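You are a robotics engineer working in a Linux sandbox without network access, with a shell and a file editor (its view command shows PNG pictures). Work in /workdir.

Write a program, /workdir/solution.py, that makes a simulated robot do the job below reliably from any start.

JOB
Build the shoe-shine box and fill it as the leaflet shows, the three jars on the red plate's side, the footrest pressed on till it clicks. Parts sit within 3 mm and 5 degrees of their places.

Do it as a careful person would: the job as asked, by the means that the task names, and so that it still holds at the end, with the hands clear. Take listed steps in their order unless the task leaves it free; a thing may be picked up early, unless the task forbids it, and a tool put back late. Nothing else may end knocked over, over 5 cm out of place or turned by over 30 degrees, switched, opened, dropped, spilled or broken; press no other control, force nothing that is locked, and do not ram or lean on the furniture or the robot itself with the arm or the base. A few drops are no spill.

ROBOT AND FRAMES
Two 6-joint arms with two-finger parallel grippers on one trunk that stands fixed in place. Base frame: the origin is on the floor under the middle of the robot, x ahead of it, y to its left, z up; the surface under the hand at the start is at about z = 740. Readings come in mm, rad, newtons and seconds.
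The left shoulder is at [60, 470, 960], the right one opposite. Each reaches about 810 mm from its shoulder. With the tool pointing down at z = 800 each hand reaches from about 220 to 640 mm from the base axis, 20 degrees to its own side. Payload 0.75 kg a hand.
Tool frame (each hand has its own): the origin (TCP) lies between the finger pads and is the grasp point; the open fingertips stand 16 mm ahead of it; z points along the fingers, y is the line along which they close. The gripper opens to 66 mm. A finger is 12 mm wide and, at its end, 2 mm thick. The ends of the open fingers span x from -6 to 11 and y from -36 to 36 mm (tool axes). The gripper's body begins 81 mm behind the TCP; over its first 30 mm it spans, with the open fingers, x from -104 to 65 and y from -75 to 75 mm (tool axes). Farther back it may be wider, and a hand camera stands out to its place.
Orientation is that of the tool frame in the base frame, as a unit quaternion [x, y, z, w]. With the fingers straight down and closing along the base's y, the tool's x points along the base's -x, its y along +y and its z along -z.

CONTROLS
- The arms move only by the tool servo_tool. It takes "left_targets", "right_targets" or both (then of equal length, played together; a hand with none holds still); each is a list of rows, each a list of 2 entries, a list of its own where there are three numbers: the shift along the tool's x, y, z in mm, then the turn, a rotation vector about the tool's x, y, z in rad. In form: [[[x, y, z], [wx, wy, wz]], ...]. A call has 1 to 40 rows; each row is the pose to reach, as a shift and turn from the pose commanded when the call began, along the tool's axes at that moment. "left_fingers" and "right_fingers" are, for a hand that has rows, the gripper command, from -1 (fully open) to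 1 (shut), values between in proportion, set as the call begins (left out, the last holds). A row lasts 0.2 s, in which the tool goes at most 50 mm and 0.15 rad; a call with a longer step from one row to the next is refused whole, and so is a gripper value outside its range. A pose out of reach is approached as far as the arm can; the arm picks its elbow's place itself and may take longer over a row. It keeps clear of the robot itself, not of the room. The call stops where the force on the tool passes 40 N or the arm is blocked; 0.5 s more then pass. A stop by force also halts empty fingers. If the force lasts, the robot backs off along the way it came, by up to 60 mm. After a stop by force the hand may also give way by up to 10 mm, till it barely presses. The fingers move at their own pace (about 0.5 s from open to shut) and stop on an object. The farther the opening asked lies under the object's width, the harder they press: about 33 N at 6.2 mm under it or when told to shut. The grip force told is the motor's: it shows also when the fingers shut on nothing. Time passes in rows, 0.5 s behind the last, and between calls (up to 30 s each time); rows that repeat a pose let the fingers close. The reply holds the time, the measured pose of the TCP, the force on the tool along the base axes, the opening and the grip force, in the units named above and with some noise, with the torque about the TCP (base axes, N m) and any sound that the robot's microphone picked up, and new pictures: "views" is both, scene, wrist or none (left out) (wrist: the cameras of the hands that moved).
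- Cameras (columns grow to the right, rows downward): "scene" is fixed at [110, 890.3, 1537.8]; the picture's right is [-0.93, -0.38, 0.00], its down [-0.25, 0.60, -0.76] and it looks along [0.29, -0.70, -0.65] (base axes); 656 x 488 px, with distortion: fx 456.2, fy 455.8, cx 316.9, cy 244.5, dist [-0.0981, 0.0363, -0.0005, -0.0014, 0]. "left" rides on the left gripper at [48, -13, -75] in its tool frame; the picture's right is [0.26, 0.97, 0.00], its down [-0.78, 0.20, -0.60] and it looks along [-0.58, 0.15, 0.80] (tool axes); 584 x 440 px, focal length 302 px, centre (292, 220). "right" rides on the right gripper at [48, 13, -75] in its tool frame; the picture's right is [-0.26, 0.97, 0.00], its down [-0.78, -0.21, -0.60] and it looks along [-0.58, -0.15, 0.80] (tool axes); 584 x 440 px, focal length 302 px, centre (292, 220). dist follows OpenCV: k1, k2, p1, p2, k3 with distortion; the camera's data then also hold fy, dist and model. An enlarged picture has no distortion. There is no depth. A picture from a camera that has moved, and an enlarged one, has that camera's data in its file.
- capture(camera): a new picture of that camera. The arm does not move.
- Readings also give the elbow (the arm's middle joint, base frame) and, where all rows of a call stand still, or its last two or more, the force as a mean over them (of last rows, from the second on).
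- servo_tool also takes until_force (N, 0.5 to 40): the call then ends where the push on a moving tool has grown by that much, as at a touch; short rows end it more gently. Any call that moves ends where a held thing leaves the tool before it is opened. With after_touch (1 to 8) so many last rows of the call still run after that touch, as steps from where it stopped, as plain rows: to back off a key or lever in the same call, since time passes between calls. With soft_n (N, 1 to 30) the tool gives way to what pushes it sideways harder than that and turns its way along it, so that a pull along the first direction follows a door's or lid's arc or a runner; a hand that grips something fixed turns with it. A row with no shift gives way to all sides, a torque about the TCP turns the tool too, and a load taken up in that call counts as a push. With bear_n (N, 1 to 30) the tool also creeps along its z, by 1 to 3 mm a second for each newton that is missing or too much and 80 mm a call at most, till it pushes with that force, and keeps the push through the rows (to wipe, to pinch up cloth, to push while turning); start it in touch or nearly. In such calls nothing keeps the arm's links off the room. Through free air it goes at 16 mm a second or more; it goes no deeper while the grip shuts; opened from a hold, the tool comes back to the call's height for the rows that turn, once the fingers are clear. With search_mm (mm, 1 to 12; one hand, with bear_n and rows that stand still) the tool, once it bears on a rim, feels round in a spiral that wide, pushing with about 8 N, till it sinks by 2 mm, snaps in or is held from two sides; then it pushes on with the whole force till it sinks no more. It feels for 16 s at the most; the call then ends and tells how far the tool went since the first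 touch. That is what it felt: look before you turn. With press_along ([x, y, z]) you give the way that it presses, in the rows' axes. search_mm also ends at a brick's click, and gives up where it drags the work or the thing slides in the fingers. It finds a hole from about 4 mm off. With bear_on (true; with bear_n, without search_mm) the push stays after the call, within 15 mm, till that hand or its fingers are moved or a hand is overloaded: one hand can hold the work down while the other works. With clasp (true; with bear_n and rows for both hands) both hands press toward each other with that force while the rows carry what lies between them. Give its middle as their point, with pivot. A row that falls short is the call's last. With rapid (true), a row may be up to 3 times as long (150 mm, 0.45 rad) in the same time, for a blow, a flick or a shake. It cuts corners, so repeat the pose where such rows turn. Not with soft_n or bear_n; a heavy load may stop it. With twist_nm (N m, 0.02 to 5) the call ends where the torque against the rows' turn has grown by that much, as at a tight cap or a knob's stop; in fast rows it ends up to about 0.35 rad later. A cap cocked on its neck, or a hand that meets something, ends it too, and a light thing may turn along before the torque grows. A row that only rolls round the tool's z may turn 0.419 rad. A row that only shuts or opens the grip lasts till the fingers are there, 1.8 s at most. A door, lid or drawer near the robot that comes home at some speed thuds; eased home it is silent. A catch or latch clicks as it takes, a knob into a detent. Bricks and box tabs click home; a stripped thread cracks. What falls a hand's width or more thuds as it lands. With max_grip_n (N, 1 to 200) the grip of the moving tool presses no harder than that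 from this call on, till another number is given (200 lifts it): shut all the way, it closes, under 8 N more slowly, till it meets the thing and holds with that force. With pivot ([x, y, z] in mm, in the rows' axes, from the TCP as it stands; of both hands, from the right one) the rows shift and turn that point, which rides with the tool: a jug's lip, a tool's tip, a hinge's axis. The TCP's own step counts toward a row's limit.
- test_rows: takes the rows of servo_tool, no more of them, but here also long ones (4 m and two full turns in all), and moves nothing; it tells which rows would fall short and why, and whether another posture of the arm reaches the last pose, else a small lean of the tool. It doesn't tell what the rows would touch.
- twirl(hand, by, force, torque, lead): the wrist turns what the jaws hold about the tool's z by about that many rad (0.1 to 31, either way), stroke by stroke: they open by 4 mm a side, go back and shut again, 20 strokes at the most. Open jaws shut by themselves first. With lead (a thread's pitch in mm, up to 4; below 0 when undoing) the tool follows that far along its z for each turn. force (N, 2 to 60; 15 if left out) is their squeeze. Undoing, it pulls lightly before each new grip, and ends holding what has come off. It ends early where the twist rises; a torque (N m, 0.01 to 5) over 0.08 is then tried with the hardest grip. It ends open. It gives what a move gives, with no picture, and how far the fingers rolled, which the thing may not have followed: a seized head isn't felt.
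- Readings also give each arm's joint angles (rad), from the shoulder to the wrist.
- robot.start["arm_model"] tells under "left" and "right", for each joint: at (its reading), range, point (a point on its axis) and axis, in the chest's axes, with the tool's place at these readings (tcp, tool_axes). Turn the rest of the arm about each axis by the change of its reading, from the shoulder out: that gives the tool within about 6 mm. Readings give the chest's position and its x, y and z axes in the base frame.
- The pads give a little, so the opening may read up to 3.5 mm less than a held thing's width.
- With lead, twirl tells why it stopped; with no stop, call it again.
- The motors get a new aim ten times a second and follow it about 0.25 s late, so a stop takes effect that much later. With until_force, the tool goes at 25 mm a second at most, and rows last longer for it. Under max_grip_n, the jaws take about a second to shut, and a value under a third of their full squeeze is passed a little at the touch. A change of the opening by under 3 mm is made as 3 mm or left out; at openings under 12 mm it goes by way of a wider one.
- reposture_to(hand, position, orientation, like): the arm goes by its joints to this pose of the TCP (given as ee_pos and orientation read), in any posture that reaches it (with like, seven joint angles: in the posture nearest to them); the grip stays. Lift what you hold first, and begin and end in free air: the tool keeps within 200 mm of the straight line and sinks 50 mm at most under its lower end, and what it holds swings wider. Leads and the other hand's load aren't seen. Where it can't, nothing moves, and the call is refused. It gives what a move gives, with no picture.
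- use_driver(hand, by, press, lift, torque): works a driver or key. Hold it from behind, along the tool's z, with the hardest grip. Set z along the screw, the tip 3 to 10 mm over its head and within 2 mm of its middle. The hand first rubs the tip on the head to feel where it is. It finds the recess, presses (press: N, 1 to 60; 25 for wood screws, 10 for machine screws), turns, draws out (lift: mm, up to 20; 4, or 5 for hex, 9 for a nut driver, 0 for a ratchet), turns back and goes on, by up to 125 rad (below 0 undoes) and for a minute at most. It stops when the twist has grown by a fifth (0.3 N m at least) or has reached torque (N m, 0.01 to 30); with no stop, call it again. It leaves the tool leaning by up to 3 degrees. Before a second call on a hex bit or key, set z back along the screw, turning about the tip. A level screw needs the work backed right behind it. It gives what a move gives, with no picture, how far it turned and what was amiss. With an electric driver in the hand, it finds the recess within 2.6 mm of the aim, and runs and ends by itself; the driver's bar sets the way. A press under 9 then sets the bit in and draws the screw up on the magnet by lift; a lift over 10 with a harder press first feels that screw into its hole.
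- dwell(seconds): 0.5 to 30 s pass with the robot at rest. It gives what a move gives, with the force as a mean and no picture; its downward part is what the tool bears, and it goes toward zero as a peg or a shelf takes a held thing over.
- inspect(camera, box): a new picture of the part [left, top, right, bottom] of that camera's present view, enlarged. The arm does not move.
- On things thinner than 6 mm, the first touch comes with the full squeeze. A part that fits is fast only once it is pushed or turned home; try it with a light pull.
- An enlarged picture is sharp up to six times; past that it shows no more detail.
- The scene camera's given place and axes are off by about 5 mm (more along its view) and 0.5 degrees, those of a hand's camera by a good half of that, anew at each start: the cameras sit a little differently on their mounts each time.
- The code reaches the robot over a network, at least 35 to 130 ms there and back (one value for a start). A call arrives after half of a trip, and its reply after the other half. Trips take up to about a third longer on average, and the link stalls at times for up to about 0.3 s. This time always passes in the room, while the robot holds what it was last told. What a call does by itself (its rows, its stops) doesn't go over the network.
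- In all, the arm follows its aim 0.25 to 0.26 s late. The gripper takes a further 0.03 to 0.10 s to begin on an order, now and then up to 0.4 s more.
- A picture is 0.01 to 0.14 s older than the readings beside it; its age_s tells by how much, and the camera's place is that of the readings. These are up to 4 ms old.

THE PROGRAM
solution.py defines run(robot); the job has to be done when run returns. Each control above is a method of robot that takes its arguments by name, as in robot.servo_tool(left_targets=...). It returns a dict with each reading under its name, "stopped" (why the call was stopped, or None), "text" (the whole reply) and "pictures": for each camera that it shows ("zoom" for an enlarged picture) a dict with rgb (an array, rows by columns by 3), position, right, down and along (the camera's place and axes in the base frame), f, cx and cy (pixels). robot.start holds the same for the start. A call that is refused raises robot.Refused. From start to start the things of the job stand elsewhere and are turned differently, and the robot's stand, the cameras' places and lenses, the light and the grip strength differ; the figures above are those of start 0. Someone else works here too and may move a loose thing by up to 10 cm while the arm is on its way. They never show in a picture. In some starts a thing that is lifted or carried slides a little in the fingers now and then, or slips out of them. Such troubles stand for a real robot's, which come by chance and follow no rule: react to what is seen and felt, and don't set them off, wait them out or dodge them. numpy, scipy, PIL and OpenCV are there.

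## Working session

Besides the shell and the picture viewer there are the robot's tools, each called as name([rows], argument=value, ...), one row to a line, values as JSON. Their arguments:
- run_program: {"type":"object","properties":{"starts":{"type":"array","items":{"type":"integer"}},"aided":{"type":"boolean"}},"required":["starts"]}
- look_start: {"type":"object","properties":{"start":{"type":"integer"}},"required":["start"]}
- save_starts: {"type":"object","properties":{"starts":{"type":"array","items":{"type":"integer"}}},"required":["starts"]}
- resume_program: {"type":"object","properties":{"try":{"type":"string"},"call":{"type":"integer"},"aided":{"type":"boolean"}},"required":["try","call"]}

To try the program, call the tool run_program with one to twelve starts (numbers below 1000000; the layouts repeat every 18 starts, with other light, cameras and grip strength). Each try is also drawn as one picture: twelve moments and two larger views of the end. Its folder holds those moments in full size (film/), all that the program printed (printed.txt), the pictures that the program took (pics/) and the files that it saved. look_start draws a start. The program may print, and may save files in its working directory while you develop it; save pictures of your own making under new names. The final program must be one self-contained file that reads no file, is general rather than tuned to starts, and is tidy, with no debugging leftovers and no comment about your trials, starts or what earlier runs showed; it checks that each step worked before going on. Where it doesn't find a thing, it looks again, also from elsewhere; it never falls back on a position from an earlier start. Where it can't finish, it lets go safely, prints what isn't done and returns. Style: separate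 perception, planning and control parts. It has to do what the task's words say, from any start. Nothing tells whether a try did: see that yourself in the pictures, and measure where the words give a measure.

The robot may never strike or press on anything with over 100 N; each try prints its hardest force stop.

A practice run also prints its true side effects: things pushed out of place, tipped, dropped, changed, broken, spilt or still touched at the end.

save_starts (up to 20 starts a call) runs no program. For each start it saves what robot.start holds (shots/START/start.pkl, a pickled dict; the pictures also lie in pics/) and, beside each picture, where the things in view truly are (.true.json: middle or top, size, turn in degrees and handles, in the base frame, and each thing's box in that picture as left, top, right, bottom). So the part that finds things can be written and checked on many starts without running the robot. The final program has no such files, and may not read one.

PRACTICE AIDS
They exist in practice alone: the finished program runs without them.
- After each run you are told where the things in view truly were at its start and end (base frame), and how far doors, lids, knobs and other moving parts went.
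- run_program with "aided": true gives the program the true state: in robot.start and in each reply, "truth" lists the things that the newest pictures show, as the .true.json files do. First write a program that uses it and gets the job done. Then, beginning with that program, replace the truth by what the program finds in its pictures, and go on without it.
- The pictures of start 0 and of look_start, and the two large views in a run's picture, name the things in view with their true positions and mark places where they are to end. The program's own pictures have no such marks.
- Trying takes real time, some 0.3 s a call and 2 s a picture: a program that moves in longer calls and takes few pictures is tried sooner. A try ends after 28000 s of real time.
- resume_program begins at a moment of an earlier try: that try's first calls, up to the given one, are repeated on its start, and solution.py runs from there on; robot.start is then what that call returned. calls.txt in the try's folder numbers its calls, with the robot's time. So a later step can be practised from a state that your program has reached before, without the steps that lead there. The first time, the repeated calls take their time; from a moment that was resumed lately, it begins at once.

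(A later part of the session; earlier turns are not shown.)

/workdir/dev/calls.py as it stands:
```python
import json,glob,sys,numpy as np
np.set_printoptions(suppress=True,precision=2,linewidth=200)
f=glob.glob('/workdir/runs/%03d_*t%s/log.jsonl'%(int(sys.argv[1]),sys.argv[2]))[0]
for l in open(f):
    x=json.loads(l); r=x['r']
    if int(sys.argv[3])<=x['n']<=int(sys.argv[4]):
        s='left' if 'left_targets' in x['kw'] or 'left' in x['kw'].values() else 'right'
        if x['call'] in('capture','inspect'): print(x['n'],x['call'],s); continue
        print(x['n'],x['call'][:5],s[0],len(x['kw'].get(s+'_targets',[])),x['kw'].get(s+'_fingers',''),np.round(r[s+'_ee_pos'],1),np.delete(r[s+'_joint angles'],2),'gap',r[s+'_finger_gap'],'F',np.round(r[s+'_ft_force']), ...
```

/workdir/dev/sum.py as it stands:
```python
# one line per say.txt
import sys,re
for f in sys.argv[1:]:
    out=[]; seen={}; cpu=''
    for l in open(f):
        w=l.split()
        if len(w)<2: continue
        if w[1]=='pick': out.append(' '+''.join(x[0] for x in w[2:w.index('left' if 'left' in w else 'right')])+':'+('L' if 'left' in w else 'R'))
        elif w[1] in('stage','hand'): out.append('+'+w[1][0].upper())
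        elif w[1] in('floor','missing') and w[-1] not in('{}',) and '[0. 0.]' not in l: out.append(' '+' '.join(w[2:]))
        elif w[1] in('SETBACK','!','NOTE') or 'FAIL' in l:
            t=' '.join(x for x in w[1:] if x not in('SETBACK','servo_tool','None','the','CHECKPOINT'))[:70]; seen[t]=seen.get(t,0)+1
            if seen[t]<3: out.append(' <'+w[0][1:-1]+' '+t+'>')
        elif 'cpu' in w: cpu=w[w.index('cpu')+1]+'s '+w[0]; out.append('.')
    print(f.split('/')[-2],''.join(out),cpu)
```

```bash
cd /workdir; for s in 54 66 68 57; do python3 dev/sum.py runs/032_start$s/say.txt | cut -c1-900; done; grep -h "final" runs/032_start{54,68}/say.txt | sed "s/[()', ]\+/ /g" | cut -c1-330; grep -B3 -A3 '  !' runs/032_start54/say.txt | cut -c1-170 | head -40
```

```text
032_start54  cp:R. cp:R. cp:L. cp:R+S cp:L. lp:L. lp:L+S lp:L. sp:L. sp:L+S sp:R. d:L. d:L <605 divider cannot be brought over its place>. hb:L. r:R. r:L. bj:R. bj:R. wj:R. b:R+S b:L. b:R+S b:L. c:R <976 can does not sit right> c:L. f:R <1064 ! stopped in row 2 (right hand): force on tool passed its limit at 40 > <1068 footrest does not click> <1091 footrest does not click>. 296s [1116]
032_start66  move [-34.64 20. ] 0 <54 box floor is not where it was> cp:R. cp:L. cp:L <207 corner post does not sit right> cp:L. cp:R+S cp:L. lp:L. lp:L+S lp:L. sp:L. sp:L. d:L. d:L. hb:L. r:L <745 rail has slid in fingers> <849 rail does not go in> <905 rail does not go in> r:L <951 rail is not where it was> r:L. <1050 there is no way to take rail> <1050 there is no way to take rail> <1153 FAIL Setback('there is no way to take rail') t=2042> 356s [1050]
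032_start68  {'leaflet': 1} move [-21.65 12.5 ] 1 cp:R+S cp:R. cp:L. cp:R. cp:R+S cp:L. lp:L. lp:L+S lp:L. sp:L. sp:L+S sp:R. d:L. d:L. hb:L. r:R. r:L. bj:R. wj:R. <801 NOTE aside can> bj:R. b:R+S b:L. b:R+S b:L. c:R. f:R <1033 ! {'heard': 'snap'}>. 430s [1038]
032_start57  cp:R. cp:R. cp:R+S cp:L. cp:R+S cp:L. lp:L. lp:L+S lp:L <366 long panel does not go in>. sp:L. sp:L. d:L. d:L. hb:L. r:L. r:R. bj:R. bj:R+S bj:L. wj:R. b:R+S b:L. b:R+S b:L. c:R. f:R <1036 footrest does not click> <1128 footrest does not go in> <1197 footrest does not go in> <1267 there is no way to take corner post> <1331 there is no way to take corner post> <1478 FAIL Setback('there is no way to take corner post') t=2747> 312s [983]
[1033] final [ corne 0.4/0.7 corne 0.6/0.6 corne 1.0/0.6 corne 0.5/0.6 long 0.8/0.2 long 0.7/0.3 short 0.4/0.5 short 0.5/0.4 divid 0.3/0.1 divid 0.2/0.2 handl 0.4/0.1 rail 0.8/0.3 rail 0.9/0.1 brown 0.2/0.0 black 1.2/0.1 white 1.0/0.0 brush 0.1/0.0 bottl 0.3/0.0 can 0.9/0.0 ]
[1135] final [ corne 0.4/0.7 corne 0.6/0.6 corne 1.0/0.6 corne 0.5/0.5 long 0.7/0.2 long 0.7/0.3 short 0.4/0.5 short 0.5/0.4 divid 0.8/0.4 divid 0.1/0.2 handl 1.1/0.1 rail 0.7/0.4 rail 0.7/1.0 brown 0.2/0.1 black 2.1/0.0 white 1.6/0.0 brush 1.5/0.1 bottl 0.4/0.0 can 1.7/0.0 footr 1.6/0.2 ]
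[1006] final [ corne 0.4/0.5 corne 0.9/0.6 corne 0.8/0.4 corne 0.2/0.6 long 0.9/0.1 long 1.0/0.6 short 0.5/0.3 short 0.5/1.0 divid 0.3/0.2 divid 0.2/0.1 handl 0.4/0.1 rail 0.4/0.2 rail 0.4/0.3 brown 0.7/0.0 black 0.9/0.0 white 1.0/0.0 brush 1.2/0.0 bottl 0.7/0.0 can 1.0/0.1 ]
[1057] final [ corne 0.4/0.5 corne 0.9/0.6 corne 0.8/0.4 corne 0.2/0.6 long 0.9/0.1 long 1.0/0.5 short 0.5/0.2 short 0.5/1.0 divid 0.3/0.2 divid 0.1/0.1 handl 0.4/0.2 rail 0.5/0.2 rail 0.4/0.3 brown 0.8/0.0 black 1.1/0.0 white 1.0/0.0 brush 1.2/0.0 bottl 0.8/0.0 can 1.1/0.1 footr 0.3/0.2 ]
[1061] push 10 [ 5.7 14.1 16.8] [9.3 7.6]
[1062] push 14 [14.2 26.8 22.1] [11.45  6.65]
[1063] push 18 [13.4 27.4 21.4] [19.33 10.06]
[1064]   ! servo_tool stopped in row 2 (right hand): the force on the tool passed its limit at 40 N (the readings are from after the stop); the commanded pose is now the 
[1068] SETBACK the footrest does not click
[1069] place
[1085]    hover 6 [0.  0.7 0.6 0.  0.5 0.6] aside [0. 0. 0. 0.] lean [ 1.1 -0.7  1.1 -0.7]
```

```bash
cd /workdir; grep -n "pick rail" runs/032_start66/say.txt | head -20; awk '/pick rail/{n++} n>=2' runs/032_start66/say.txt | grep -v "hover\|   at" | cut -c1-150 | head -70
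```

```text
183:[638] pick rail left [31.64  0.   19.23 -0.   -2.88 -0.  ]
302:[939] pick rail left [-31.64   0.    19.23   3.11  -0.     0.41]
305:[1015] pick rail left [-52.99   0.    20.5    3.14  -0.     0.  ]
[939] pick rail left [-31.64   0.    19.23   3.11  -0.     0.41]
[951] SETBACK the rail is not where it was
[1015] searched {} [('rail', array([451.34, 256.4 , 819.86,  -1.55,   0.13,  -0.12]))]
[1015] pick rail left [-52.99   0.    20.5    3.14  -0.     0.  ]
[1029] place
[1042] rail [-0.1 -1.5  4.6 -0.2  0.2  5.2] [-1.3  2.3  2. ] hand [ 53.9  -0.3  19.5   0.6 180.   -0.6]
[1046] rail [-0.7  0.4  0.2 -0.7  1.4  0.1] [ 1.9 -5.8 12.9] hand [ 53.9  -0.5  19.7   0.7 179.7  -0.4]
[1050] left True 0.3 mm 0.9 deg
[1050] CHECKPOINT rail[-0.  -0.  -0.1 -0.  -0.1  0.6] cpu 356 t=1800
[1050] SETBACK there is no way to take the rail
[1050] SETBACK there is no way to take the rail
[1050] SETBACK there is no way to take the rail
[1070] searched {} [('rail', array([451.1 , 256.54, 820.26,  -1.55,   0.12,  -0.12]))]
[1070] SETBACK there is no way to take the rail
[1070] SETBACK there is no way to take the rail
[1070] SETBACK there is no way to take the rail
[1135] searched {} [('rail', array([451.07, 256.52, 820.25,  -1.55,   0.12,  -0.12]))]
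[1135] SETBACK there is no way to take the rail
[1135] SETBACK there is no way to take the rail
[1135] SETBACK there is no way to take the rail
[1153] searched {} [('rail', array([451.07, 256.5 , 820.21,  -1.55,   0.12,  -0.12]))]
[1153] SETBACK there is no way to take the rail
[1153] CHECKPOINT FAIL Setback('there is no way to take the rail') t=2042
```

```bash
cd /workdir; sed -n '183,302p' runs/032_start66/say.txt | grep -v "   at" | sed 's/  */ /g; s/aside.*//' | cut -c1-135
```

```text
[638] pick rail left [31.64 0. 19.23 -0. -2.88 -0. ]
[651] place
[662] hover 1 [ 0.1 -0.8 -0.6 0.1 -0.9 -0.3] 
[666] rail [-1.6 -0.7 9.7 -1.6 -0.1 8.5] [ 5. 0.6 15.2] hand [ 23.4 2.5 27.7 -178. 0.8 -23.4]
[669] hover 2 [ 0.5 -0.2 -0.9 0.5 0.2 -0.4] 
[673] rail [-0.3 -0.8 9.4 -0.3 0.3 8.3] [-1.3 -1. 11.5] hand [ 23.2 2.5 28.3 -178. 0.8 -24.2]
[676] hover 0 [ 0.1 -0.4 0.5 0.1 -0.3 0.1] 
[680] rail [-1.3 -1. 11.2 -1.3 1.2 9.5] [ 2. -0.4 14.3] hand [ 26. 0.8 27.5 -177.3 -0. -25.7]
[681] hover 0 [ 0.2 0.2 -1.7 0.2 0.8 -1.9] 
[685] rail [-1. -0.4 11.4 -1. 0.9 10.2] [ 2.1 0.1 15.3] hand [ 26. 0.7 27.3 -177.2 0.1 -26.2]
[686] hover 0 [-0.1 0.3 -0.2 -0.1 0.7 -0.6] 
[690] rail [-2.1 -1. 11.2 -2.1 -0.2 9.1] [ 1.1 0.5 17.2] hand [ 25.6 0.7 27.7 -177. 0.1 -27.3]
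[693] hover 0 [ 0.3 -0. 1. 0.3 0.4 0.8] 
[697] rail [ 0.8 -1.4 11.8 0.4 -1. 0.6] [ 4.4 -1. 14.7] hand [ 25.1 0.4 28.6 -175.8 0.2 -33.7]
[699] hover 1 [ 0.6 0.5 -0.3 0.6 0.7 0.4] 
[703] rail [-0.8 -0.8 11.5 -0.8 -0.6 9.3] [ 5.4 -1.5 17.3] hand [ 24.7 0.5 28.5 -175.5 0.1 -34.9]
[704] hover 0 [-0.5 -0.3 0. -0.5 -0.7 0.2] 
[708] rail [-1.2 -0.7 11.5 -1.2 -0.3 9.7] [ 7.1 -1.3 18.1] hand [ 24.5 0.5 28.9 -175.3 -0.1 -35.7]
[711] hover 0 [ 0.2 0. -0.4 0.2 -0.2 0.2] 
[715] rail [-0.4 -1. 11.6 -0.8 -0.4 0.8] [ 1.7 -0.6 9.8] hand [ 23.6 0.6 30.2 -174. -0.1 -41.6]
[717] hover 1 [-0.2 0. 0.2 -0.2 -0. -0. ] 
[721] rail [-0.8 -0.4 11.4 -0.8 -0.6 9.1] [ 1.3 0.8 14.2] hand [ 23.4 0.6 30.4 -173.7 -0.3 -42.8]
[723] hover 1 [ 0.9 0.2 -0.4 0.9 0.1 -0.5] 
[727] rail [-1. -0.2 11.4 -1. 0. 9.6] [ 0.4 0.6 12.9] hand [ 23.2 0.6 30.7 -173.5 -0.3 -43.5]
[731] hover 1 [ 0.5 0.4 -0.7 0.5 0.3 0.1] 
[735] rail [-0.2 -0.3 10.9 -0.6 -0.7 0.2] [ 8.7 -4.1 14.4] hand [ 21.3 0.4 31.8 -171.9 -0. -49.5]
[736] hover 0 [-0.4 -0.4 0.5 -0.4 -0.6 0.3] 
[740] rail [-0.9 -0.3 11. -0.9 0.1 9. ] [ 6.1 -1.6 15.4] hand [ 21.1 0.4 32. -171.5 -0.1 -50.1]
[741] hover 0 [-0.2 0.7 -0.6 -0.2 0.6 -0.8] 
[745] rail [-1.4 0.1 11. -1.5 0.3 9.2] [ 5.4 -2.7 14.3] hand [ 21.1 0.5 31.9 -171.1 -0.1 -50.7]
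[745] SETBACK the rail has slid in the fingers
[746] place
[759] hover 3 [ 1. -0.4 -1.2 1. -0.5 -0.6] 
[763] rail [-2.7 2.4 11.9 -2.7 2.3 10.8] [-1.6 3. 13. ] hand [ 21.5 -1.5 31.2 0.8 146. -0.5]
[765] hover 1 [-0.2 0.8 0.7 -0.2 0.5 0.1] 
[767] rail [-0.9 0.1 12.2 -1.1 0.8 3.7] [-2.2 -0.1 4.5] hand [ 22.7 -1.6 30.2 0.9 149.1 -0.3]
[771] hover 3 [-0.3 -1.1 0.8 -0.3 -0.9 0.7] 
[775] rail [-0.9 -0.4 12.1 -1.2 1. 3.4] [ 0.3 -0.4 4. ] hand [ 23.6 -1.5 28.9 1.1 152.2 -0.4]
[776] hover 0 [ 0.1 -0.3 0.6 0.1 -0.6 0.1] 
[780] rail [-1.5 -0.1 12.1 -1.8 0.6 2.9] [-3.1 1.2 9.3] hand [ 24.3 -1.5 27.8 1.2 155.1 -0.5]
[783] hover 0 [ 0.1 0.2 0.3 0.1 0.6 -0.2] 
[787] rail [-3.7 1.8 12.5 -3.7 1.2 12.8] [-5.4 3.1 19.3] hand [ 23.5 -1.2 27.6 0.7 153.5 -0.7]
[791] hover 3 [-1.2 -0.3 0.3 -1.2 0.1 0.2] 
[795] rail [-5.1 1.5 12.4 -5.1 1.3 13. ] [-9.5 7.6 15.4] hand [ 23. -1.1 28.1 0.5 151.7 -0.8]
[796] hover 0 [ 0.7 -0.9 -0.3 0.7 -0.8 -0.8] 
[800] rail [-6.2 2.1 12.3 -6.2 0.7 12.5] [-5.5 2.6 17.9] hand [ 22.6 -1.2 28.5 0.6 150.2 -0.8]
[804] hover 1 [-0.1 0.1 0.5 -0.1 -0.1 0.3] 
[807] rail [-1.2 -1.4 12.2 -1.4 0.1 3.5] [-0.6 1.1 4.8] hand [ 23.6 -1.2 27.8 0.7 153.2 -1. ]
[810] hover 2 [ 1.1 -0.6 -0.7 1.1 -0.4 -0.4] 
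[814] rail [-4.8 1.5 11.9 -4.8 1.5 12.7] [-2.1 2.4 15.6] hand [ 23.1 -1.1 28.2 0.6 151.5 -1.1]
[815] hover 0 [-0.4 -0.4 1.3 -0.4 -0.1 1.2] 
[819] rail [-2.9 2.5 12.2 -2.9 2.5 11.1] [-7.9 3.1 17.7] hand [ 22.7 -1. 28.3 0.5 150.4 -1. ]
[822] hover 0 [ 0.7 -0.7 -1.5 0.7 -0.3 -1.5] 
[826] rail [-5.3 0.2 11.5 -5.3 0.2 9.6] [-5.7 2.7 15.4] hand [ 23.4 -2.8 30.4 -0.3 150.7 -1. ]
[827] hover 0 [-0.5 -0.4 0.5 -0.5 -0. -0.1] 
[831] rail [-3.4 0.4 11.1 -3.4 -0.5 8.5] [-6.2 5.1 11.7] hand [ 23.5 -3.1 30.5 -0.3 150.6 -0.9]
[833] hover 1 [0.3 0.1 0.7 0.3 0.1 0.5] 
[837] rail [-4.5 0.2 10.6 -4.5 -0. 9. ] [-0.2 0.3 13.3] hand [ 23.4 -3.4 30.9 -0.3 150.2 -0.8]
[840] hover 0 [-0.4 -0.5 1.3 -0.4 0.6 1.1] 
[844] rail [-3. 0.2 8.5 -3. -1. 9.5] [-1.7 1.7 12.2] hand [ 24.6 -6.1 33.7 0.8 148. 1.4]
[845] hover 0 [ 0.2 0.2 -0.7 0.2 0.4 -0.8] 
[849] rail [-4.3 2.3 8.9 -4.3 1.1 9.6] [-3.5 2.3 12.6] hand [ 24.6 -6.1 33.9 0.8 146.9 1.4]
[849] SETBACK the rail does not go in
[850] place
[861] hover 1 [-0.1 -0.5 0.6 -0.1 -0. 0.3] 
[865] rail [-1.8 1.4 6.9 -1.8 0.5 7.6] [-2.6 -0.1 9.4] hand [ 22.7 -5.7 34.8 0.3 146. 0.6]
[866] hover 0 [-0. -0.1 0.6 -0. 0.4 0.4] 
[870] rail [-1.2 0.8 7.7 -1.2 0.6 7.4] [-2.2 0.5 9.7] hand [ 22.7 -5.4 34.7 0.1 145.7 0.5]
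[871] hover 0 [ 0.7 0.5 -0.8 0.7 0.1 -0.8] 
[875] rail [-1.4 0.1 8.2 -1.4 -0.1 7.9] [-0.4 0.8 9.7] hand [ 22.4 -5.3 35.1 -0.2 144.8 0.6]
[879] hover 1 [-0.1 0.1 0.4 -0.1 -0.2 0.3] 
[883] rail [-1.4 -0.9 7.8 -1.4 0.5 7.2] [-1.3 2.6 9.7] hand [ 22.4 -5.4 35.5 -0.3 144.5 0.5]
[884] hover 0 [ 0.2 -0.7 0.1 0.2 -0.3 -0.3] 
[888] rail [-1.3 -0.3 7.6 -1.3 0.4 7.5] [-3.2 2.3 10.6] hand [ 22.2 -5.4 35.7 -0.2 143.9 0.4]
[889] hover 0 [ 0.4 0.5 -0.6 0.4 0.4 -0.6] 
[893] rail [-2.8 0.3 7.7 -2.8 0.9 7.8] [-1.7 -0.7 11. ] hand [ 21.8 -5.5 36. -0.2 143.1 0.4]
[896] hover 0 [0.2 0.6 0.2 0.2 0.5 0.2] 
[900] rail [-2.9 -0.8 10.2 -2.9 0.8 10.2] [-6.4 5.6 11.6] hand [ 21.4 -5. 33.5 -0.1 142.1 -0.3]
[901] hover 0 [-0.2 0.5 0.2 -0.2 0.7 0.2] 
[905] rail [-3.9 1.3 9.9 -3.9 2.7 9.7] [-4.7 2.7 13.1] hand [ 21. -4.9 33.5 -0.1 141. -0.2]
[905] SETBACK the rail does not go in
[939] searched {} [('white jar', array([ 520.37, -268.11, 740.35, -0. , 0. , -0. ]))]
[939] pick rail left [-31.64 0. 19.23 3.11 -0. 0.41]
```

```bash
cd /workdir; awk '/pick footrest/{n++} n>=1' runs/032_start57/say.txt | grep -v "   at" | sed 's/  */ /g' | cut -c1-150 | head -36; awk '/pick footrest/{n++} n>=1' runs/032_start54/say.txt | grep -v "   at" | sed 's/  */ /g' | cut -c1-150 | head -30
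```

```text
[1002] pick footrest right [ 1.71 0. 18.12 -0. -2.36 -0. ]
[1014] place
[1030] hover 6 [ 0.2 0. -0.5 0.2 -0.1 -0.5] aside [0. 0. 0. 0.] lean [-1.2 0.2 -1.2 0.1]
[1032] footrest [-1. -0.5 1.5 -1. -0.6 1.5] [2.5 3.3 2.9] hand [-11. -0.1 14.7 -0.5 135.3 0.1]
[1033] push 10 [ 6.3 12.4 16.7] [10.19 8.11]
[1034] push 14 [ 1.4 7.9 21. ] [12.7 7.86]
[1036] SETBACK the footrest does not click
[1037] place
[1052] hover 5 [0.1 0.4 0.1 0.1 0.4 0.3] aside [0. 0. 0. 0.] lean [-1. -1.6 -1. -1.4]
[1056] footrest [-1.2 -1.3 4.1 -1.4 -1.3 8.8] [-11. -11.2 2.1] hand [-10. -1.2 13. -1.8 134.9 2.1]
[1058] hover 1 [-0.2 -0.1 0.6 -0.2 -0.2 0.6] aside [0. 0. 0. 0.] lean [-1. -1.6 -1. -1.4]
[1062] footrest [-1.3 -0.2 5.7 -1.4 -0.3 8.6] [-0.1 1. 5.2] hand [-10.3 -1.1 12.2 -1.7 131.2 1.7]
[1065] hover 2 [-0.3 0.3 -1.2 -0.3 0.3 -1.1] aside [0. 0. 0. 0.] lean [-0.9 -1.6 -0.9 -1.5]
[1069] footrest [-1.1 -1.6 2.6 -1.5 -1.8 8.7] [1. 0.9 4.9] hand [-10.7 -1.1 10.2 -1.9 124.3 1.4]
[1073] hover 3 [-0.2 0.2 -0.5 -0.2 0.2 -0.6] aside [0. 0. 0. 0.] lean [-0.9 -1.6 -0.9 -1.5]
[1077] footrest [-1.2 -0.9 7.2 -1.3 -0.5 9.4] [-0.1 -2.8 5.7] hand [-10.8 -1. 9.2 -1.5 121.4 1.1]
[1080] hover 2 [ 0. -0.3 0.8 0. -0.2 0.8] aside [0. 0. 0. 0.] lean [-1. -1.6 -1. -1.4]
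[1084] footrest [-1.6 -0.2 7.6 -1.6 -0.3 9.6] [-0.6 -1.8 5.2] hand [-10.7 -1. 8.3 -1.2 118.6 0.7]
[1087] hover 0 [ 0.3 0.3 -0.3 0.3 0.1 -0.4] aside [ 0. -0.3 0. -0.3] lean [ 0. -0.9 0. -0.8]
[1091] footrest [-1.9 0.3 10.7 -1.9 -0.1 9.8] [-8.4 -8.2 5.4] hand [-10.6 -1. 8.5 -1.5 118.6 0.4]
[1095] hover 3 [-0.3 -0.4 -0.4 -0.3 -0.3 -0.2] aside [0.4 0.5 0.4 0.5] lean [ 0.1 -1. 0.1 -0.9]
[1099] footrest [-1.5 0.6 11.1 -1.5 0.8 9.9] [2.9 0.5 8.1] hand [-10.6 -1. 8.7 -1.5 118.6 0.5]
[1106] hover 6 [-0. 0.8 1.7 -0. 0.9 1.6] aside [-0.9 -0.2 -0.9 -0.2] lean [-0. -1. -0. -0.9]
[1110] footrest [-3. 0.7 11.1 -3. 0.6 9.7] [ 1.3 -0.4 6. ] hand [-10.5 -1. 8.7 -1.5 118.7 0.4]
[1117] hover 4 [ 0.4 0. -1.2 0.4 -0.1 -1. ] aside [ 1. -0.6 1. -0.6] lean [ 0.3 -1.2 0.3 -1.1]
[1121] footrest [-0.2 0.9 10. -0.3 0.7 8.9] [4.2 0.1 7.1] hand [-11.1 -0.9 9. -1.2 118.8 -0.2]
[1124] hover 2 [-0.2 0.2 -0.5 -0.2 0.1 -0.4] aside [-0.4 1.4 -0.4 1.4] lean [ 0.7 -0.4 0.7 -0.4]
[1128] footrest [-1.1 2.8 10.1 -1.1 2.8 9.1] [-3.2 -3.2 5.8] hand [-11. -0.9 8.5 -1.1 118.7 -0.2]
[1128] SETBACK the footrest does not go in
[1129] place
[1141] hover 1 [ 0.1 -0.3 -0.8 0.1 -0.3 -0.7] aside [0. 0. 0. 0.] lean [-0.3 -0.3 -0.3 -0.3]
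[1145] footrest [-2.4 0.9 10.8 -2.4 0.6 9.6] [-1. -1.3 9.1] hand [-10.3 -0.1 9. -1.1 119.1 -0.1]
[1148] hover 2 [-0.4 0. 1.7 -0.4 0.1 1.7] aside [0. 0. 0. 0.] lean [-0.3 -0.3 -0.3 -0.3]
[1152] footrest [-1.5 1.4 10.4 -1.6 1.1 9.5] [ 0.5 -3.2 8.3] hand [-10.3 -0.1 8.9 -1.2 119.1 -0.1]
[1155] hover 0 [ 0.1 -0.2 0.4 0.1 -0.3 0.2] aside [ 0. -0.3 0. -0.3] lean [-0.2 -0.1 -0.2 -0.1]
[1159] footrest [-1.6 1.1 10.1 -1.6 0.8 9.6] [-1.2 -0.9 8.7] hand [-10.5 -0.2 8.5 -1.3 118.6 -0.2]
[1033] pick footrest right [ 1.71 0. 18.12 -0. -2.36 -0. ]
[1045] place
[1058] hover 3 [ 0.3 -0.1 -1.2 0.3 0. -1.1] aside [0. 0. 0. 0.] lean [-0.5 -0.2 -0.5 -0.2]
[1060] footrest [-0.1 -0.5 2.6 -0.1 -0.1 2. ] [-1.7 -2.6 1.7] hand [-10.4 0.3 14.2 0.5 135.5 -0.8]
[1061] push 10 [ 5.7 14.1 16.8] [9.3 7.6]
[1062] push 14 [14.2 26.8 22.1] [11.45 6.65]
[1063] push 18 [13.4 27.4 21.4] [19.33 10.06]
[1064] ! servo_tool stopped in row 2 (right hand): the force on the tool passed its limit at 40 N (the readings are from after the stop); the commande
[1068] SETBACK the footrest does not click
[1069] place
[1085] hover 6 [0. 0.7 0.6 0. 0.5 0.6] aside [0. 0. 0. 0.] lean [ 1.1 -0.7 1.1 -0.7]
[1087] footrest [ 1.2 -1.6 1. 1.2 -1.4 1. ] [6.2 6. 1.4] hand [ 0.5 -1.5 13.3 -4. 145.2 5.5]
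[1088] push 10 [14.5 23.6 15.1] [10.13 8.12]
[1089] push 14 [13.4 22.8 17.9] [15.03 10.06]
[1091] SETBACK the footrest does not click
[1092] place
[1104] hover 2 [0.2 0.2 0. 0.2 0.2 0.1] aside [0. 0. 0. 0.] lean [ 1.1 -0.2 1.1 -0.1]
[1107] footrest [ 1.4 -0.7 0.3 1.4 -0.6 0.1] [-1.3 -1.6 0.3] hand [ 7.1 -1.3 10.5 -4.2 150.8 7.6]
[1108] push 10 [ 5.8 12.8 13.9] [10.82 9.23]
[1109] push 14 [ 5.8 15.9 17.4] [12.61 9.17]
[1110] push 18 [-2.3 6.6 13.7] [21.82 14.89]
[1116] left True 2.5 mm 1.1 deg
[1116] CHECKPOINT footrest[ 0.2 1.9 0.3 -0.3 0.3 0.7] cpu 296 t=1967
[1135] searched {} [('white jar', array([424.62, -0.07, 760.01, 0. , -0. , -1.53]))]
[1135] final [('corne', '0.4/0.7'), ('corne', '0.6/0.6'), ('corne', '1.0/0.6'), ('corne', '0.5/0.5'), ('long ', '0.7/0.2'), ('long ', '0.7/0.3'), ('sh
```

```bash
cd /workdir; grep -c heard runs/032_start54/log.jsonl; grep -o '"heard": "[^"]*"' runs/032_start*/log.jsonl; python3 dev/show.py 0.85 3 32:66:656 666 680 697 745 787
```

```text
0
runs/032_start68/log.jsonl:"heard": "snap"
```

View /workdir/dev/v/a.png

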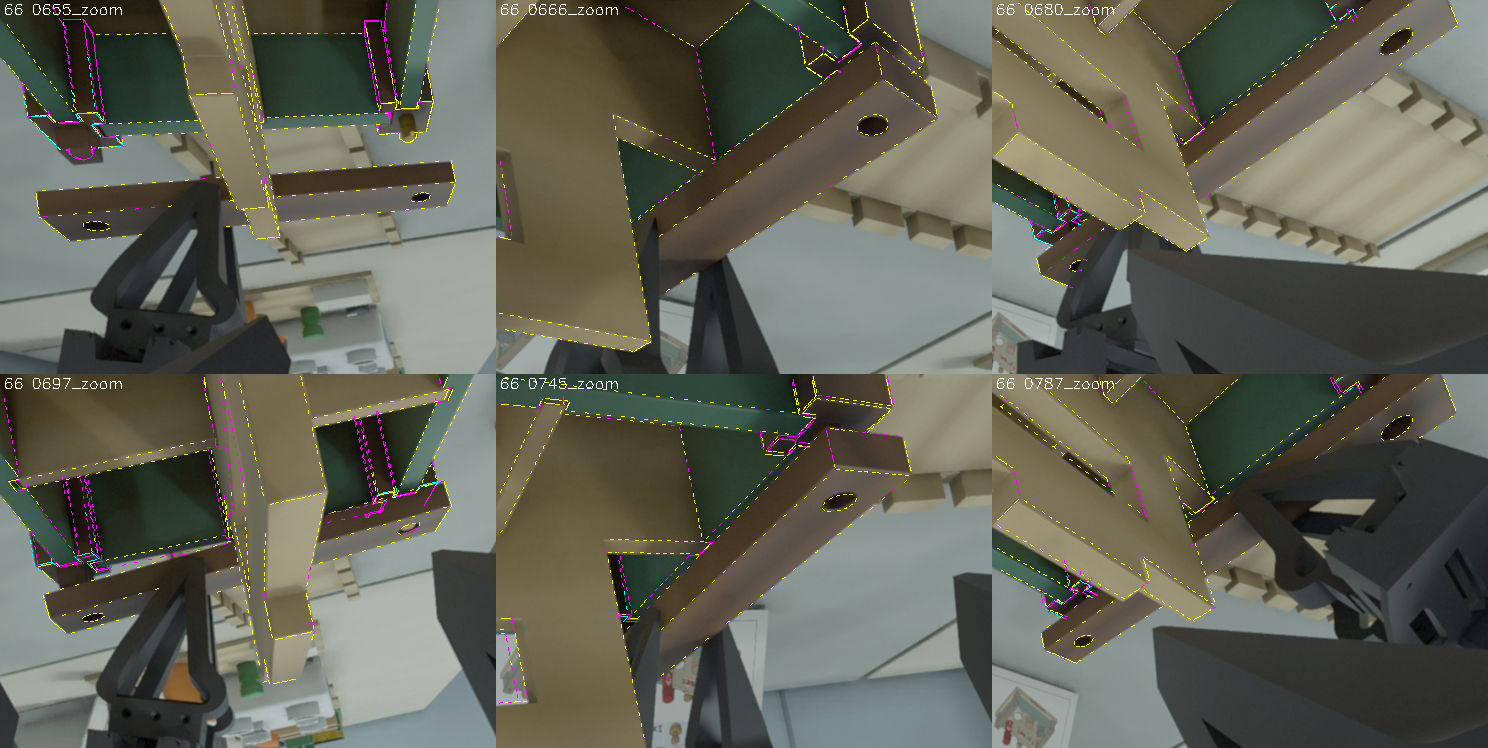

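```bash
cd /workdir; python3 dev/show.py 0.85 3 32:57:1032r 1036r 1042r 1056r 1128r 1197r; grep -n "alike" src/*.py | cut -c1-150; python3 dev/calls.py 32 57 1030 1040 | cut -c1-220
```

```text
src/c_parts.py:84:    `same` lists the turns about z that leave such a thing as it is (None: it is round), and `alike`
src/c_parts.py:90:    def __init__(self, name, shape, colour, same=(0.0,), alike=(0.0,), band=(-99, 999), falls=(90,), chance=0.35):
src/c_parts.py:94:        self.alike = np.array(alike)
src/c_parts.py:99:        """The edge points by which the look-alike turns differ."""
src/c_parts.py:101:        return KDTree(points[tree.query(points @ rot_z(self.alike).swapaxes(1, 2))[0].max(0) > 1.5])
src/c_parts.py:109:FLOOR = Kind("box floor", floor_shape(), "tan", alike=HALVES, chance=0.28)
src/c_parts.py:110:POST = Kind("corner post", post_shape(), "walnut", alike=QUARTERS, band=(-99, 46.5), chance=0.3)
src/c_parts.py:111:LONG_PANEL = Kind("long panel", panel_shape(116.5, (-DIVIDER_X, DIVIDER_X), 7.2), "green", alike=HALVES)
src/c_parts.py:112:SHORT_PANEL = Kind("short panel", panel_shape(69.5, (0,), 11.2), "green", alike=HALVES)
src/c_parts.py:122:FOOTREST = Kind("footrest", footrest_shape(), "walnut", alike=HALVES, band=(12, 22), falls=(50, 90, 180))
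src/e_vision.py:282:        """How much the picture speaks for the details that tell the body from its look-alike turns."""
src/f_search.py:76:        period = 2 * np.pi / (max(len(kind.same), len(kind.alike)) if abs(rest[2, 2]) > 0.9 else 1)
src/f_search.py:229:        """Turns a body to the likeliest of its look-alike turns; tells whether it stayed as it was."""
src/f_search.py:230:        if len(body.kind.alike) == 1:
src/f_search.py:233:        turns = pose(rot_z(body.kind.alike))
src/f_search.py:277:                   for place in places for T in place @ pose(rot_z(kind.alike))]
1030 servo r 3  [460.3  92.6 916.8] [0.82 0.93 0.76 0.63 0.88 2.22] gap 52.6 F [-8. -9. -1.]  
1031 servo r 5  [459.7  92.2 907.4] [0.82 0.93 0.79 0.64 0.86 2.2 ] gap 52.6 F [2. 3. 3.]  
1032 inspect left
1033 servo r 5  [457.1  90.3 905.7] [0.83 0.92 0.79 0.58 0.86 2.22] gap 52.2 F [ 6. 12. 17.]  
1034 servo r 5  [455.7  86.1 904.4] [0.84 0.91 0.8  0.51 0.88 2.24] gap 52.2 F [ 1.  8. 21.]  
1035 servo r 5  [455.   85.7 904.9] [0.84 0.91 0.8  0.5  0.88 2.25] gap 52.2 F [4. 5. 4.]  
1036 inspect left
1037 servo r 12  [455.1  86.2 959.7] [0.84 0.9  0.63 0.44 1.04 2.35] gap 52.2 F [-13. -13.  -4.]  
1038 servo r 5  [458.3  90.1 936.7] [0.83 0.99 0.54 0.49 1.09 2.35] gap 52.2 F [-13. -14.  -3.]  
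1039 capture right
1040 servo l 32  [513.  189.5 993. ] [ 0.51  0.69  0.74  0.11  1.72 -1.85] gap 65.9 F [-16.   9.  -6.]  
```

View /workdir/dev/v/a.png

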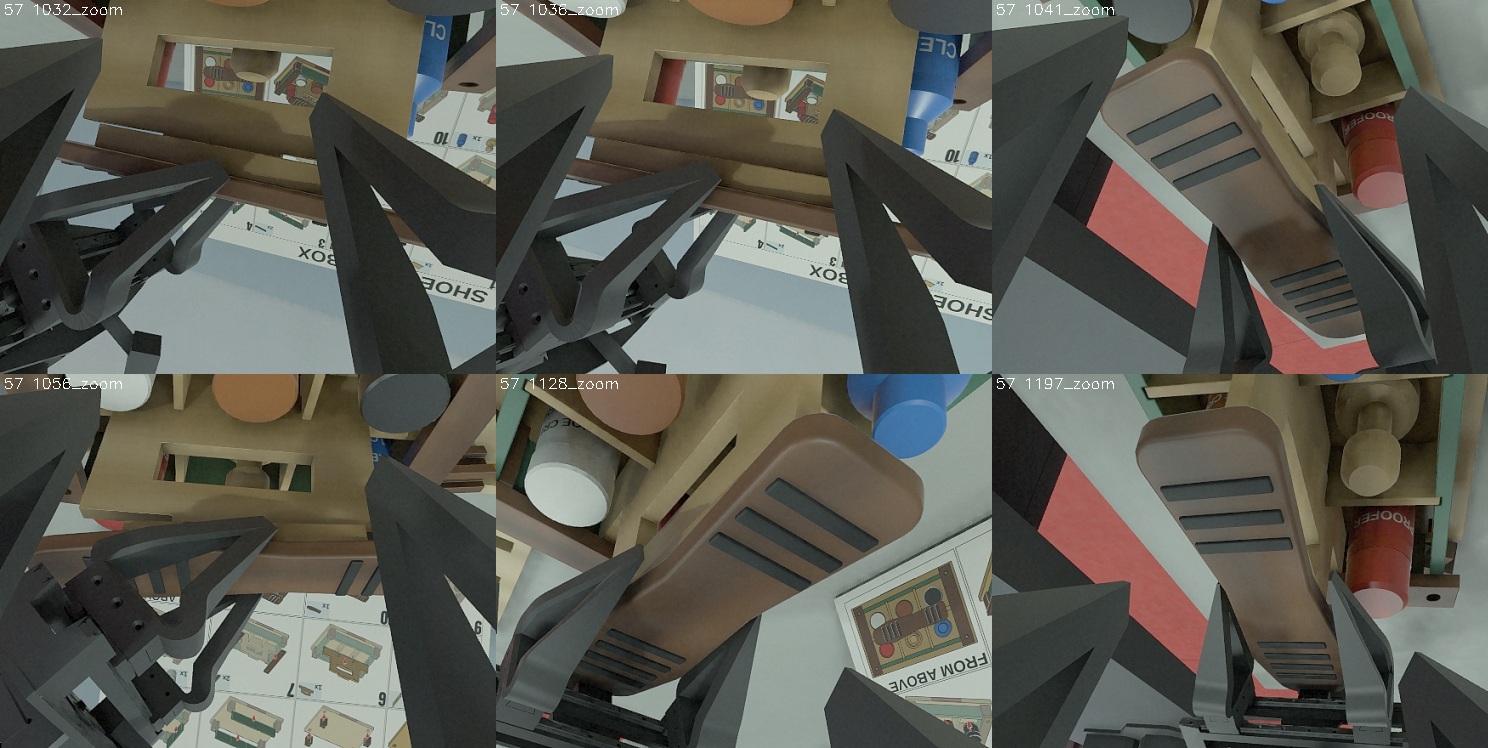

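```bash
cd /workdir; cat src/h_planning.py; grep -n "FINGER_TIP\|^def \|^class " src/b_robot.py
```

```text
# ======================================================================================
# Planning: room, routes and viewpoints
# ======================================================================================

FIXTURES = [Body(Kind(name, Shape().block(box).done(), "black")) for name, box in (
    ("table", (150, 1000, -900, 900, 600, TABLE_Z)), ("platform", (-200, 195, -800, 800, 600, 840)),
    ("left shoulder", (-20, 135, 395, 545, 600, 1000)), ("right shoulder", (-20, 135, -545, -395, 600, 1000)))]
BACK_OFF = 45.0


@functools.cache
def skin_of(shape, spacing):
    return shape.skin(spacing)


class Space:
    """Tells how far, up to FAR mm, a hand, an arm or a thing is from some obstacles."""

    FAR = 28.0

    def __init__(self, obstacles, fixtures=FIXTURES):
        self.obstacles = [(inverse(body.world()), body.shape) for body in (*obstacles, *fixtures)]

    def shape(self, poses, shape, spacing):
        points = skin_of(shape, spacing)
        room = np.full(len(poses), self.FAR)
        for back, obstacle in self.obstacles:
            local = back @ poses
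            half = (obstacle.high - obstacle.low) / 2 + self.FAR
            reach = np.abs(local[:, :3, :3]) @ (shape.high - shape.middle)
            middles = local[:, :3, :3] @ shape.middle + local[:, :3, 3]
            near = np.flatnonzero((np.abs(middles - obstacle.middle) < half + reach).all(1))
            for some in np.array_split(near, len(near) // 100 + 1) if len(near) else ():
                cloud = apply(local[some], points)
                inside = (np.abs(cloud - obstacle.middle) < half).all(2)
                if inside.any():
                    distances = np.full(inside.shape, self.FAR)
                    distances[inside] = obstacle.distance(cloud[inside])
                    room[some] = np.minimum(room[some], distances.min(1))
        return room

    def hand(self, poses, gap):
        fingers = [self.shape(poses @ shift(y=sign * gap / 2), shape, 6) for sign, shape in FINGER_SHAPES.items()]
        return np.min(fingers + [self.shape(poses, PALM_SHAPE, 12) - 2], axis=0)

    def arm(self, arm, postures):
        """The room of an arm in these postures, with its fingers and its load as they are."""
        poses = arm.tool.true_pose(postures)
        forearm = joint_frames(arm.side, postures + arm.tool.offsets(postures))[2]
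        room = np.minimum(self.hand(poses, arm.gap), self.shape(forearm, FOREARM_SHAPE, 24) - 6)
        if arm.held is not None:
            room = np.minimum(room, self.shape(poses @ arm.held.T, arm.held.shape, 8))
        return room


class Planner:
    """Plans the arms' ways.

    Its `whim` is how much chance adds to a grasp's cost, so that a second try differs, and its
    `daring` by how many mm it lets the hand come nearer to other things than it would like.
    """

    def __init__(self, rig, scene):
        self.rig, self.scene = rig, scene
        self.rng, self.whim, self.daring = np.random.default_rng(0), 0.0, 0.0

    def standing(self, but=None):
        """The things that are in neither hand."""
        return [b for b in self.scene.things if b is not but and all(b is not arm.held for arm in self.rig.arms)]

    def space(self, arm, others):
        """All that an arm can run into, with the other arm's bodies taken to be `others`."""
        return Space([b for b in self.scene.things if b is not arm.held] + self.scene.rack + list(others))

    def route(self, arm, goal, margin=14.0):
        """Postures that lead from the present one to `goal` with room to spare, or None."""
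        space, ends = self.space(arm, self.rig.other(arm).bodies), np.array([arm.q, goal])
        end_room = space.arm(arm, ends)
        raised = arm.tool.readings_for(shift(z=vec(25, 60, 110, 170))[:, None] @ arm.tool.true_pose(ends)).reshape(-1, 6)
        drawn = arm.tool.readings_for(arm.tool.true_pose(ends) @ shift(z=vec(-30, -80))[:, None]).reshape(-1, 6)
        share = self.rng.uniform(-0.1, 1.1, (70, 1))
        others = ends[0] + share * (ends[1] - ends[0]) + self.rng.normal(size=(70, 6)) * 0.22 - vec(0, 0.35, 0, 0, 0, 0)
        nodes = np.r_[raised, drawn, others]
        nodes = nodes[joint_room(nodes) > 0]
        nodes = np.r_[ends, nodes[space.arm(arm, nodes) > margin]] if len(nodes) else ends
        lengths = norm((nodes[:, None] - nodes) * vec(450, 450, 350, 180, 220, 120), 2) + 10
        checked = set()
        for _ in range(250):
            before = dijkstra(lengths, indices=1, return_predecessors=True)[1]
            if before[0] < 0:
                break
            path = [0]
            while path[-1] != 1:
                path.append(before[path[-1]])
            for i, j in zip(path, path[1:]):
                if (i, j) not in checked:
                    way = np.linspace(0, lengths[i, j], int(lengths[i, j] / 14) + 3)
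                    needed = np.full(len(way), margin)
                    for node, gone in ((i, way), (j, way[::-1])):
                        if node < 2:
                            needed = np.minimum(needed, end_room[node] - 1.5 + 0.1 * gone)
                    if (space.arm(arm, np.linspace(nodes[i], nodes[j], len(way))) < needed).any():
                        lengths[i, j] = lengths[j, i] = 0
                        break
                    checked.add((i, j))
            else:
                return nodes[path[1:]]
        return None

    def free_places(self, body):
        """Some poses on the table with room all round where a thing can wait, those nearest to a shoulder first."""
        grid = np.mgrid[280:640:15, -570:571:15].reshape(2, -1).T
        reach = np.min([norm(grid - shoulder[:2], 1) for shoulder in SHOULDER.values()], axis=0)
        poses = shift(*grid[reach.argsort()].T) @ resting(body.kind, body.world()[:3, :3], TABLE_Z)
        poses = poses[self.scene.on_table(apply(poses, body.shape.spots)).all(1)]
        poses = poses[norm(poses[:, :2, 3] - body.world()[:2, 3], 1) > 80]
        room = Space(self.standing(body) + self.scene.rack, ()).shape(poses, body.shape, 10)
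        chosen = []
        for T in poses[np.argsort(-room.round(), kind="stable")[:(room > 14).sum()]]:
            if len(chosen) < 12 and all(norm(T[:3, 3] - other[:3, 3]) > 40 for other in chosen):
                chosen.append(T)
        return chosen

    def hook(self, arm):
        """The tool's pose in the floor's frame with its fingertips in the hole nearest to its shoulder."""
        floor = self.scene.floor.world()
        holes = apply(floor, [(x, y, -6) for x in (-POST_X, POST_X) for y in (-POST_Y, POST_Y)])
        hole = holes[norm(holes - SHOULDER[arm.side], 1).argmin()]
        poses = pose(tool_turn(QUARTERS[:, None] + yaw_of(floor), vec(0, 10) * RAD).reshape(-1, 3, 3), hole) @ pose(p=-FINGER_TIP)
        ease = np.minimum(joint_room(arm.tool.readings_for(poses)), 0.3) - 2 * (1 + poses[:, 2, 2])
        return inverse(floor) @ poses[ease.argmax()]

    def views(self, arm, target, distances, aside=()):
        """Free postures in which an arm's camera looks at a point, and their views."""
        other = self.rig.other(arm)
        turns = tool_turn(np.arange(24)[:, None] * np.pi / 12, vec(-25, -10, 5, 20, 35, 50) * RAD).reshape(-1, 3, 3)
        rays = unit(vec((0, -0.3, 1), (-0.4, -0.45, 1), (0.4, -0.45, 1), (0, 0.05, 1)))
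        targets = apply(arm.camera.T, (vec(*distances)[:, None, None] * rays).reshape(-1, 3))
        postures = arm.tool.readings_for((pose(turns, target)[:, None] @ pose(p=-targets)).reshape(-1, 4, 4))
        postures = self.rng.permutation(postures[joint_room(postures) > 0.08])[:500]
        postures = postures[arm.tool.true_pose(postures)[:, 2, 3] > TABLE_Z + 55]
        postures = postures[self.space(arm, aside).arm(arm, postures) > 20][:150]
        views = []
        for T in arm.tool.true_pose(postures):
            own = [Body(b.kind, T @ b.T) for b in (*arm.fingers.values(), arm.held) if b is not None]
            views.append(View(Frame(T @ arm.camera.T), own + list(aside[:len(other.bodies)])))
        return postures, views

    def overviews(self, arm, place, count=4):
        """Some postures, high up, from which an arm's camera sees the table round a place."""
        ground = np.r_[place[:2], TABLE_Z + 22]
        postures, views = self.views(arm, ground, (280, 340, 400))
        points = ground + np.c_[self.rng.normal(size=(80, 2)) * 65, np.zeros(80)]
        sights = [view.shows(points, self.scene.things) / view.project(ground)[1] for view in views]
        eyes = np.reshape([view.camera.T[:3, 3] for view in views], (-1, 3))
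        usable = arm.tool.true_pose(postures)[:, 2, 3] > TABLE_Z + 180
        chosen, wanted = [], np.ones(len(points))
        while usable.any() and len(chosen) < count:
            best = np.argmax(np.where(usable, np.array(sights) @ wanted, -1))
            chosen.append(postures[best])
            wanted[sights[best] > 0] *= 0.4
            usable &= norm(eyes - eyes[best], 1) > 90
        return chosen


class Lookout:
    """Postures for the free hand, each the one from which its camera would add most to what is
    known of how the held thing lies against its `mates`, one at each of the `points`."""

    def __init__(self, planner, holder, mates, points, last):
        self.belief, self.arm, self.swivel = planner.rig.belief, planner.rig.other(holder), swivel(holder.held)
        self.subjects = list(dict.fromkeys([planner.scene.floor, *mates, holder.held]))
        things, self.middle = planner.scene.things, points.mean(0)
        swept = [Body(b.kind, T @ b.T) for T in (last, last @ shift(z=-BACK_OFF)) for b in holder.bodies[:3]]
        postures, views = planner.views(self.arm, self.middle, (130, 175, 240, 330), holder.bodies + swept)
        near = np.vstack([points + (0, 0, z) for z in (2, 20)])
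        blockers = [b for b in things if b not in self.subjects[1:]]
        sight = [view.shows(near, blockers).mean() / view.project(self.middle)[1] ** 0.3 for view in views]
        self.options = [(postures[k], views[k].camera.T[:3, 3], self._information(views[k], things))
                        for k in np.argsort(sight)[::-1][:50]]
        weights = vec(0.55 if holder.held.kind in BOARDS else 1, 1, 0.45)[:, None]
        axes = (last @ holder.held.T)[:3, :3]
        self.tests = np.vstack([weights * self._motion(pose(axes, point), {holder.held: 1, mate: -1})[:3]
                                for mate, point in zip(mates, points)])

    def _motion(self, T, signs):
        """A sum of the subjects' motions at the pose T, by the errors of the subjects and the camera."""
        blocks = [signs.get(b, 0) * adjoint(inverse(T) @ b.world()) for b in self.subjects]
        return np.hstack(blocks + [signs.get(None, 0) * adjoint(inverse(T) @ pose(p=self.middle))])

    def _information(self, view, things):
        motions = [self._motion(b.world(), {b: 1, None: -1}) for b in self.subjects]
        return sum(J.T @ Edges(view, b, things, b).promise() @ J for J, b in zip(motions, self.subjects))

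    def __iter__(self):
        while self.options:
            J = np.vstack([self.belief.jacobian(b, self.subjects[0]) for b in self.subjects])
            P = np.pad(J @ self.belief.P @ J.T, (0, 6))
            P[-12:-6, -12:-6] += self.swivel
            P[-6:, -6:] = leeway(0.5, 0.5, 0.5, 0.12, 0.12, 0.12)

            def doubt(option):
                after = np.linalg.solve(np.eye(len(P)) + P @ option[2], P)
                return np.trace(self.tests @ after @ self.tests.T) * (1 + 0.03 * norm(option[0] - self.arm.q))

            posture, eye, _ = min(self.options, key=doubt)
            self.options = [option for option in self.options if norm(option[1] - eye) > 60]
            yield posture
16:FINGER_TIP = vec(3.3, 0, 16)
23:def joint_frames(side, q):
34:def tool_pose(side, q):
38:def joint_motions(side, q):
44:def joints_for(side, T):
60:def joint_room(q):
65:def weight_torques(q):
76:def tool_turn(heading, lean):
81:def finger_shape(sign):
102:class Linkage(Frame):
```

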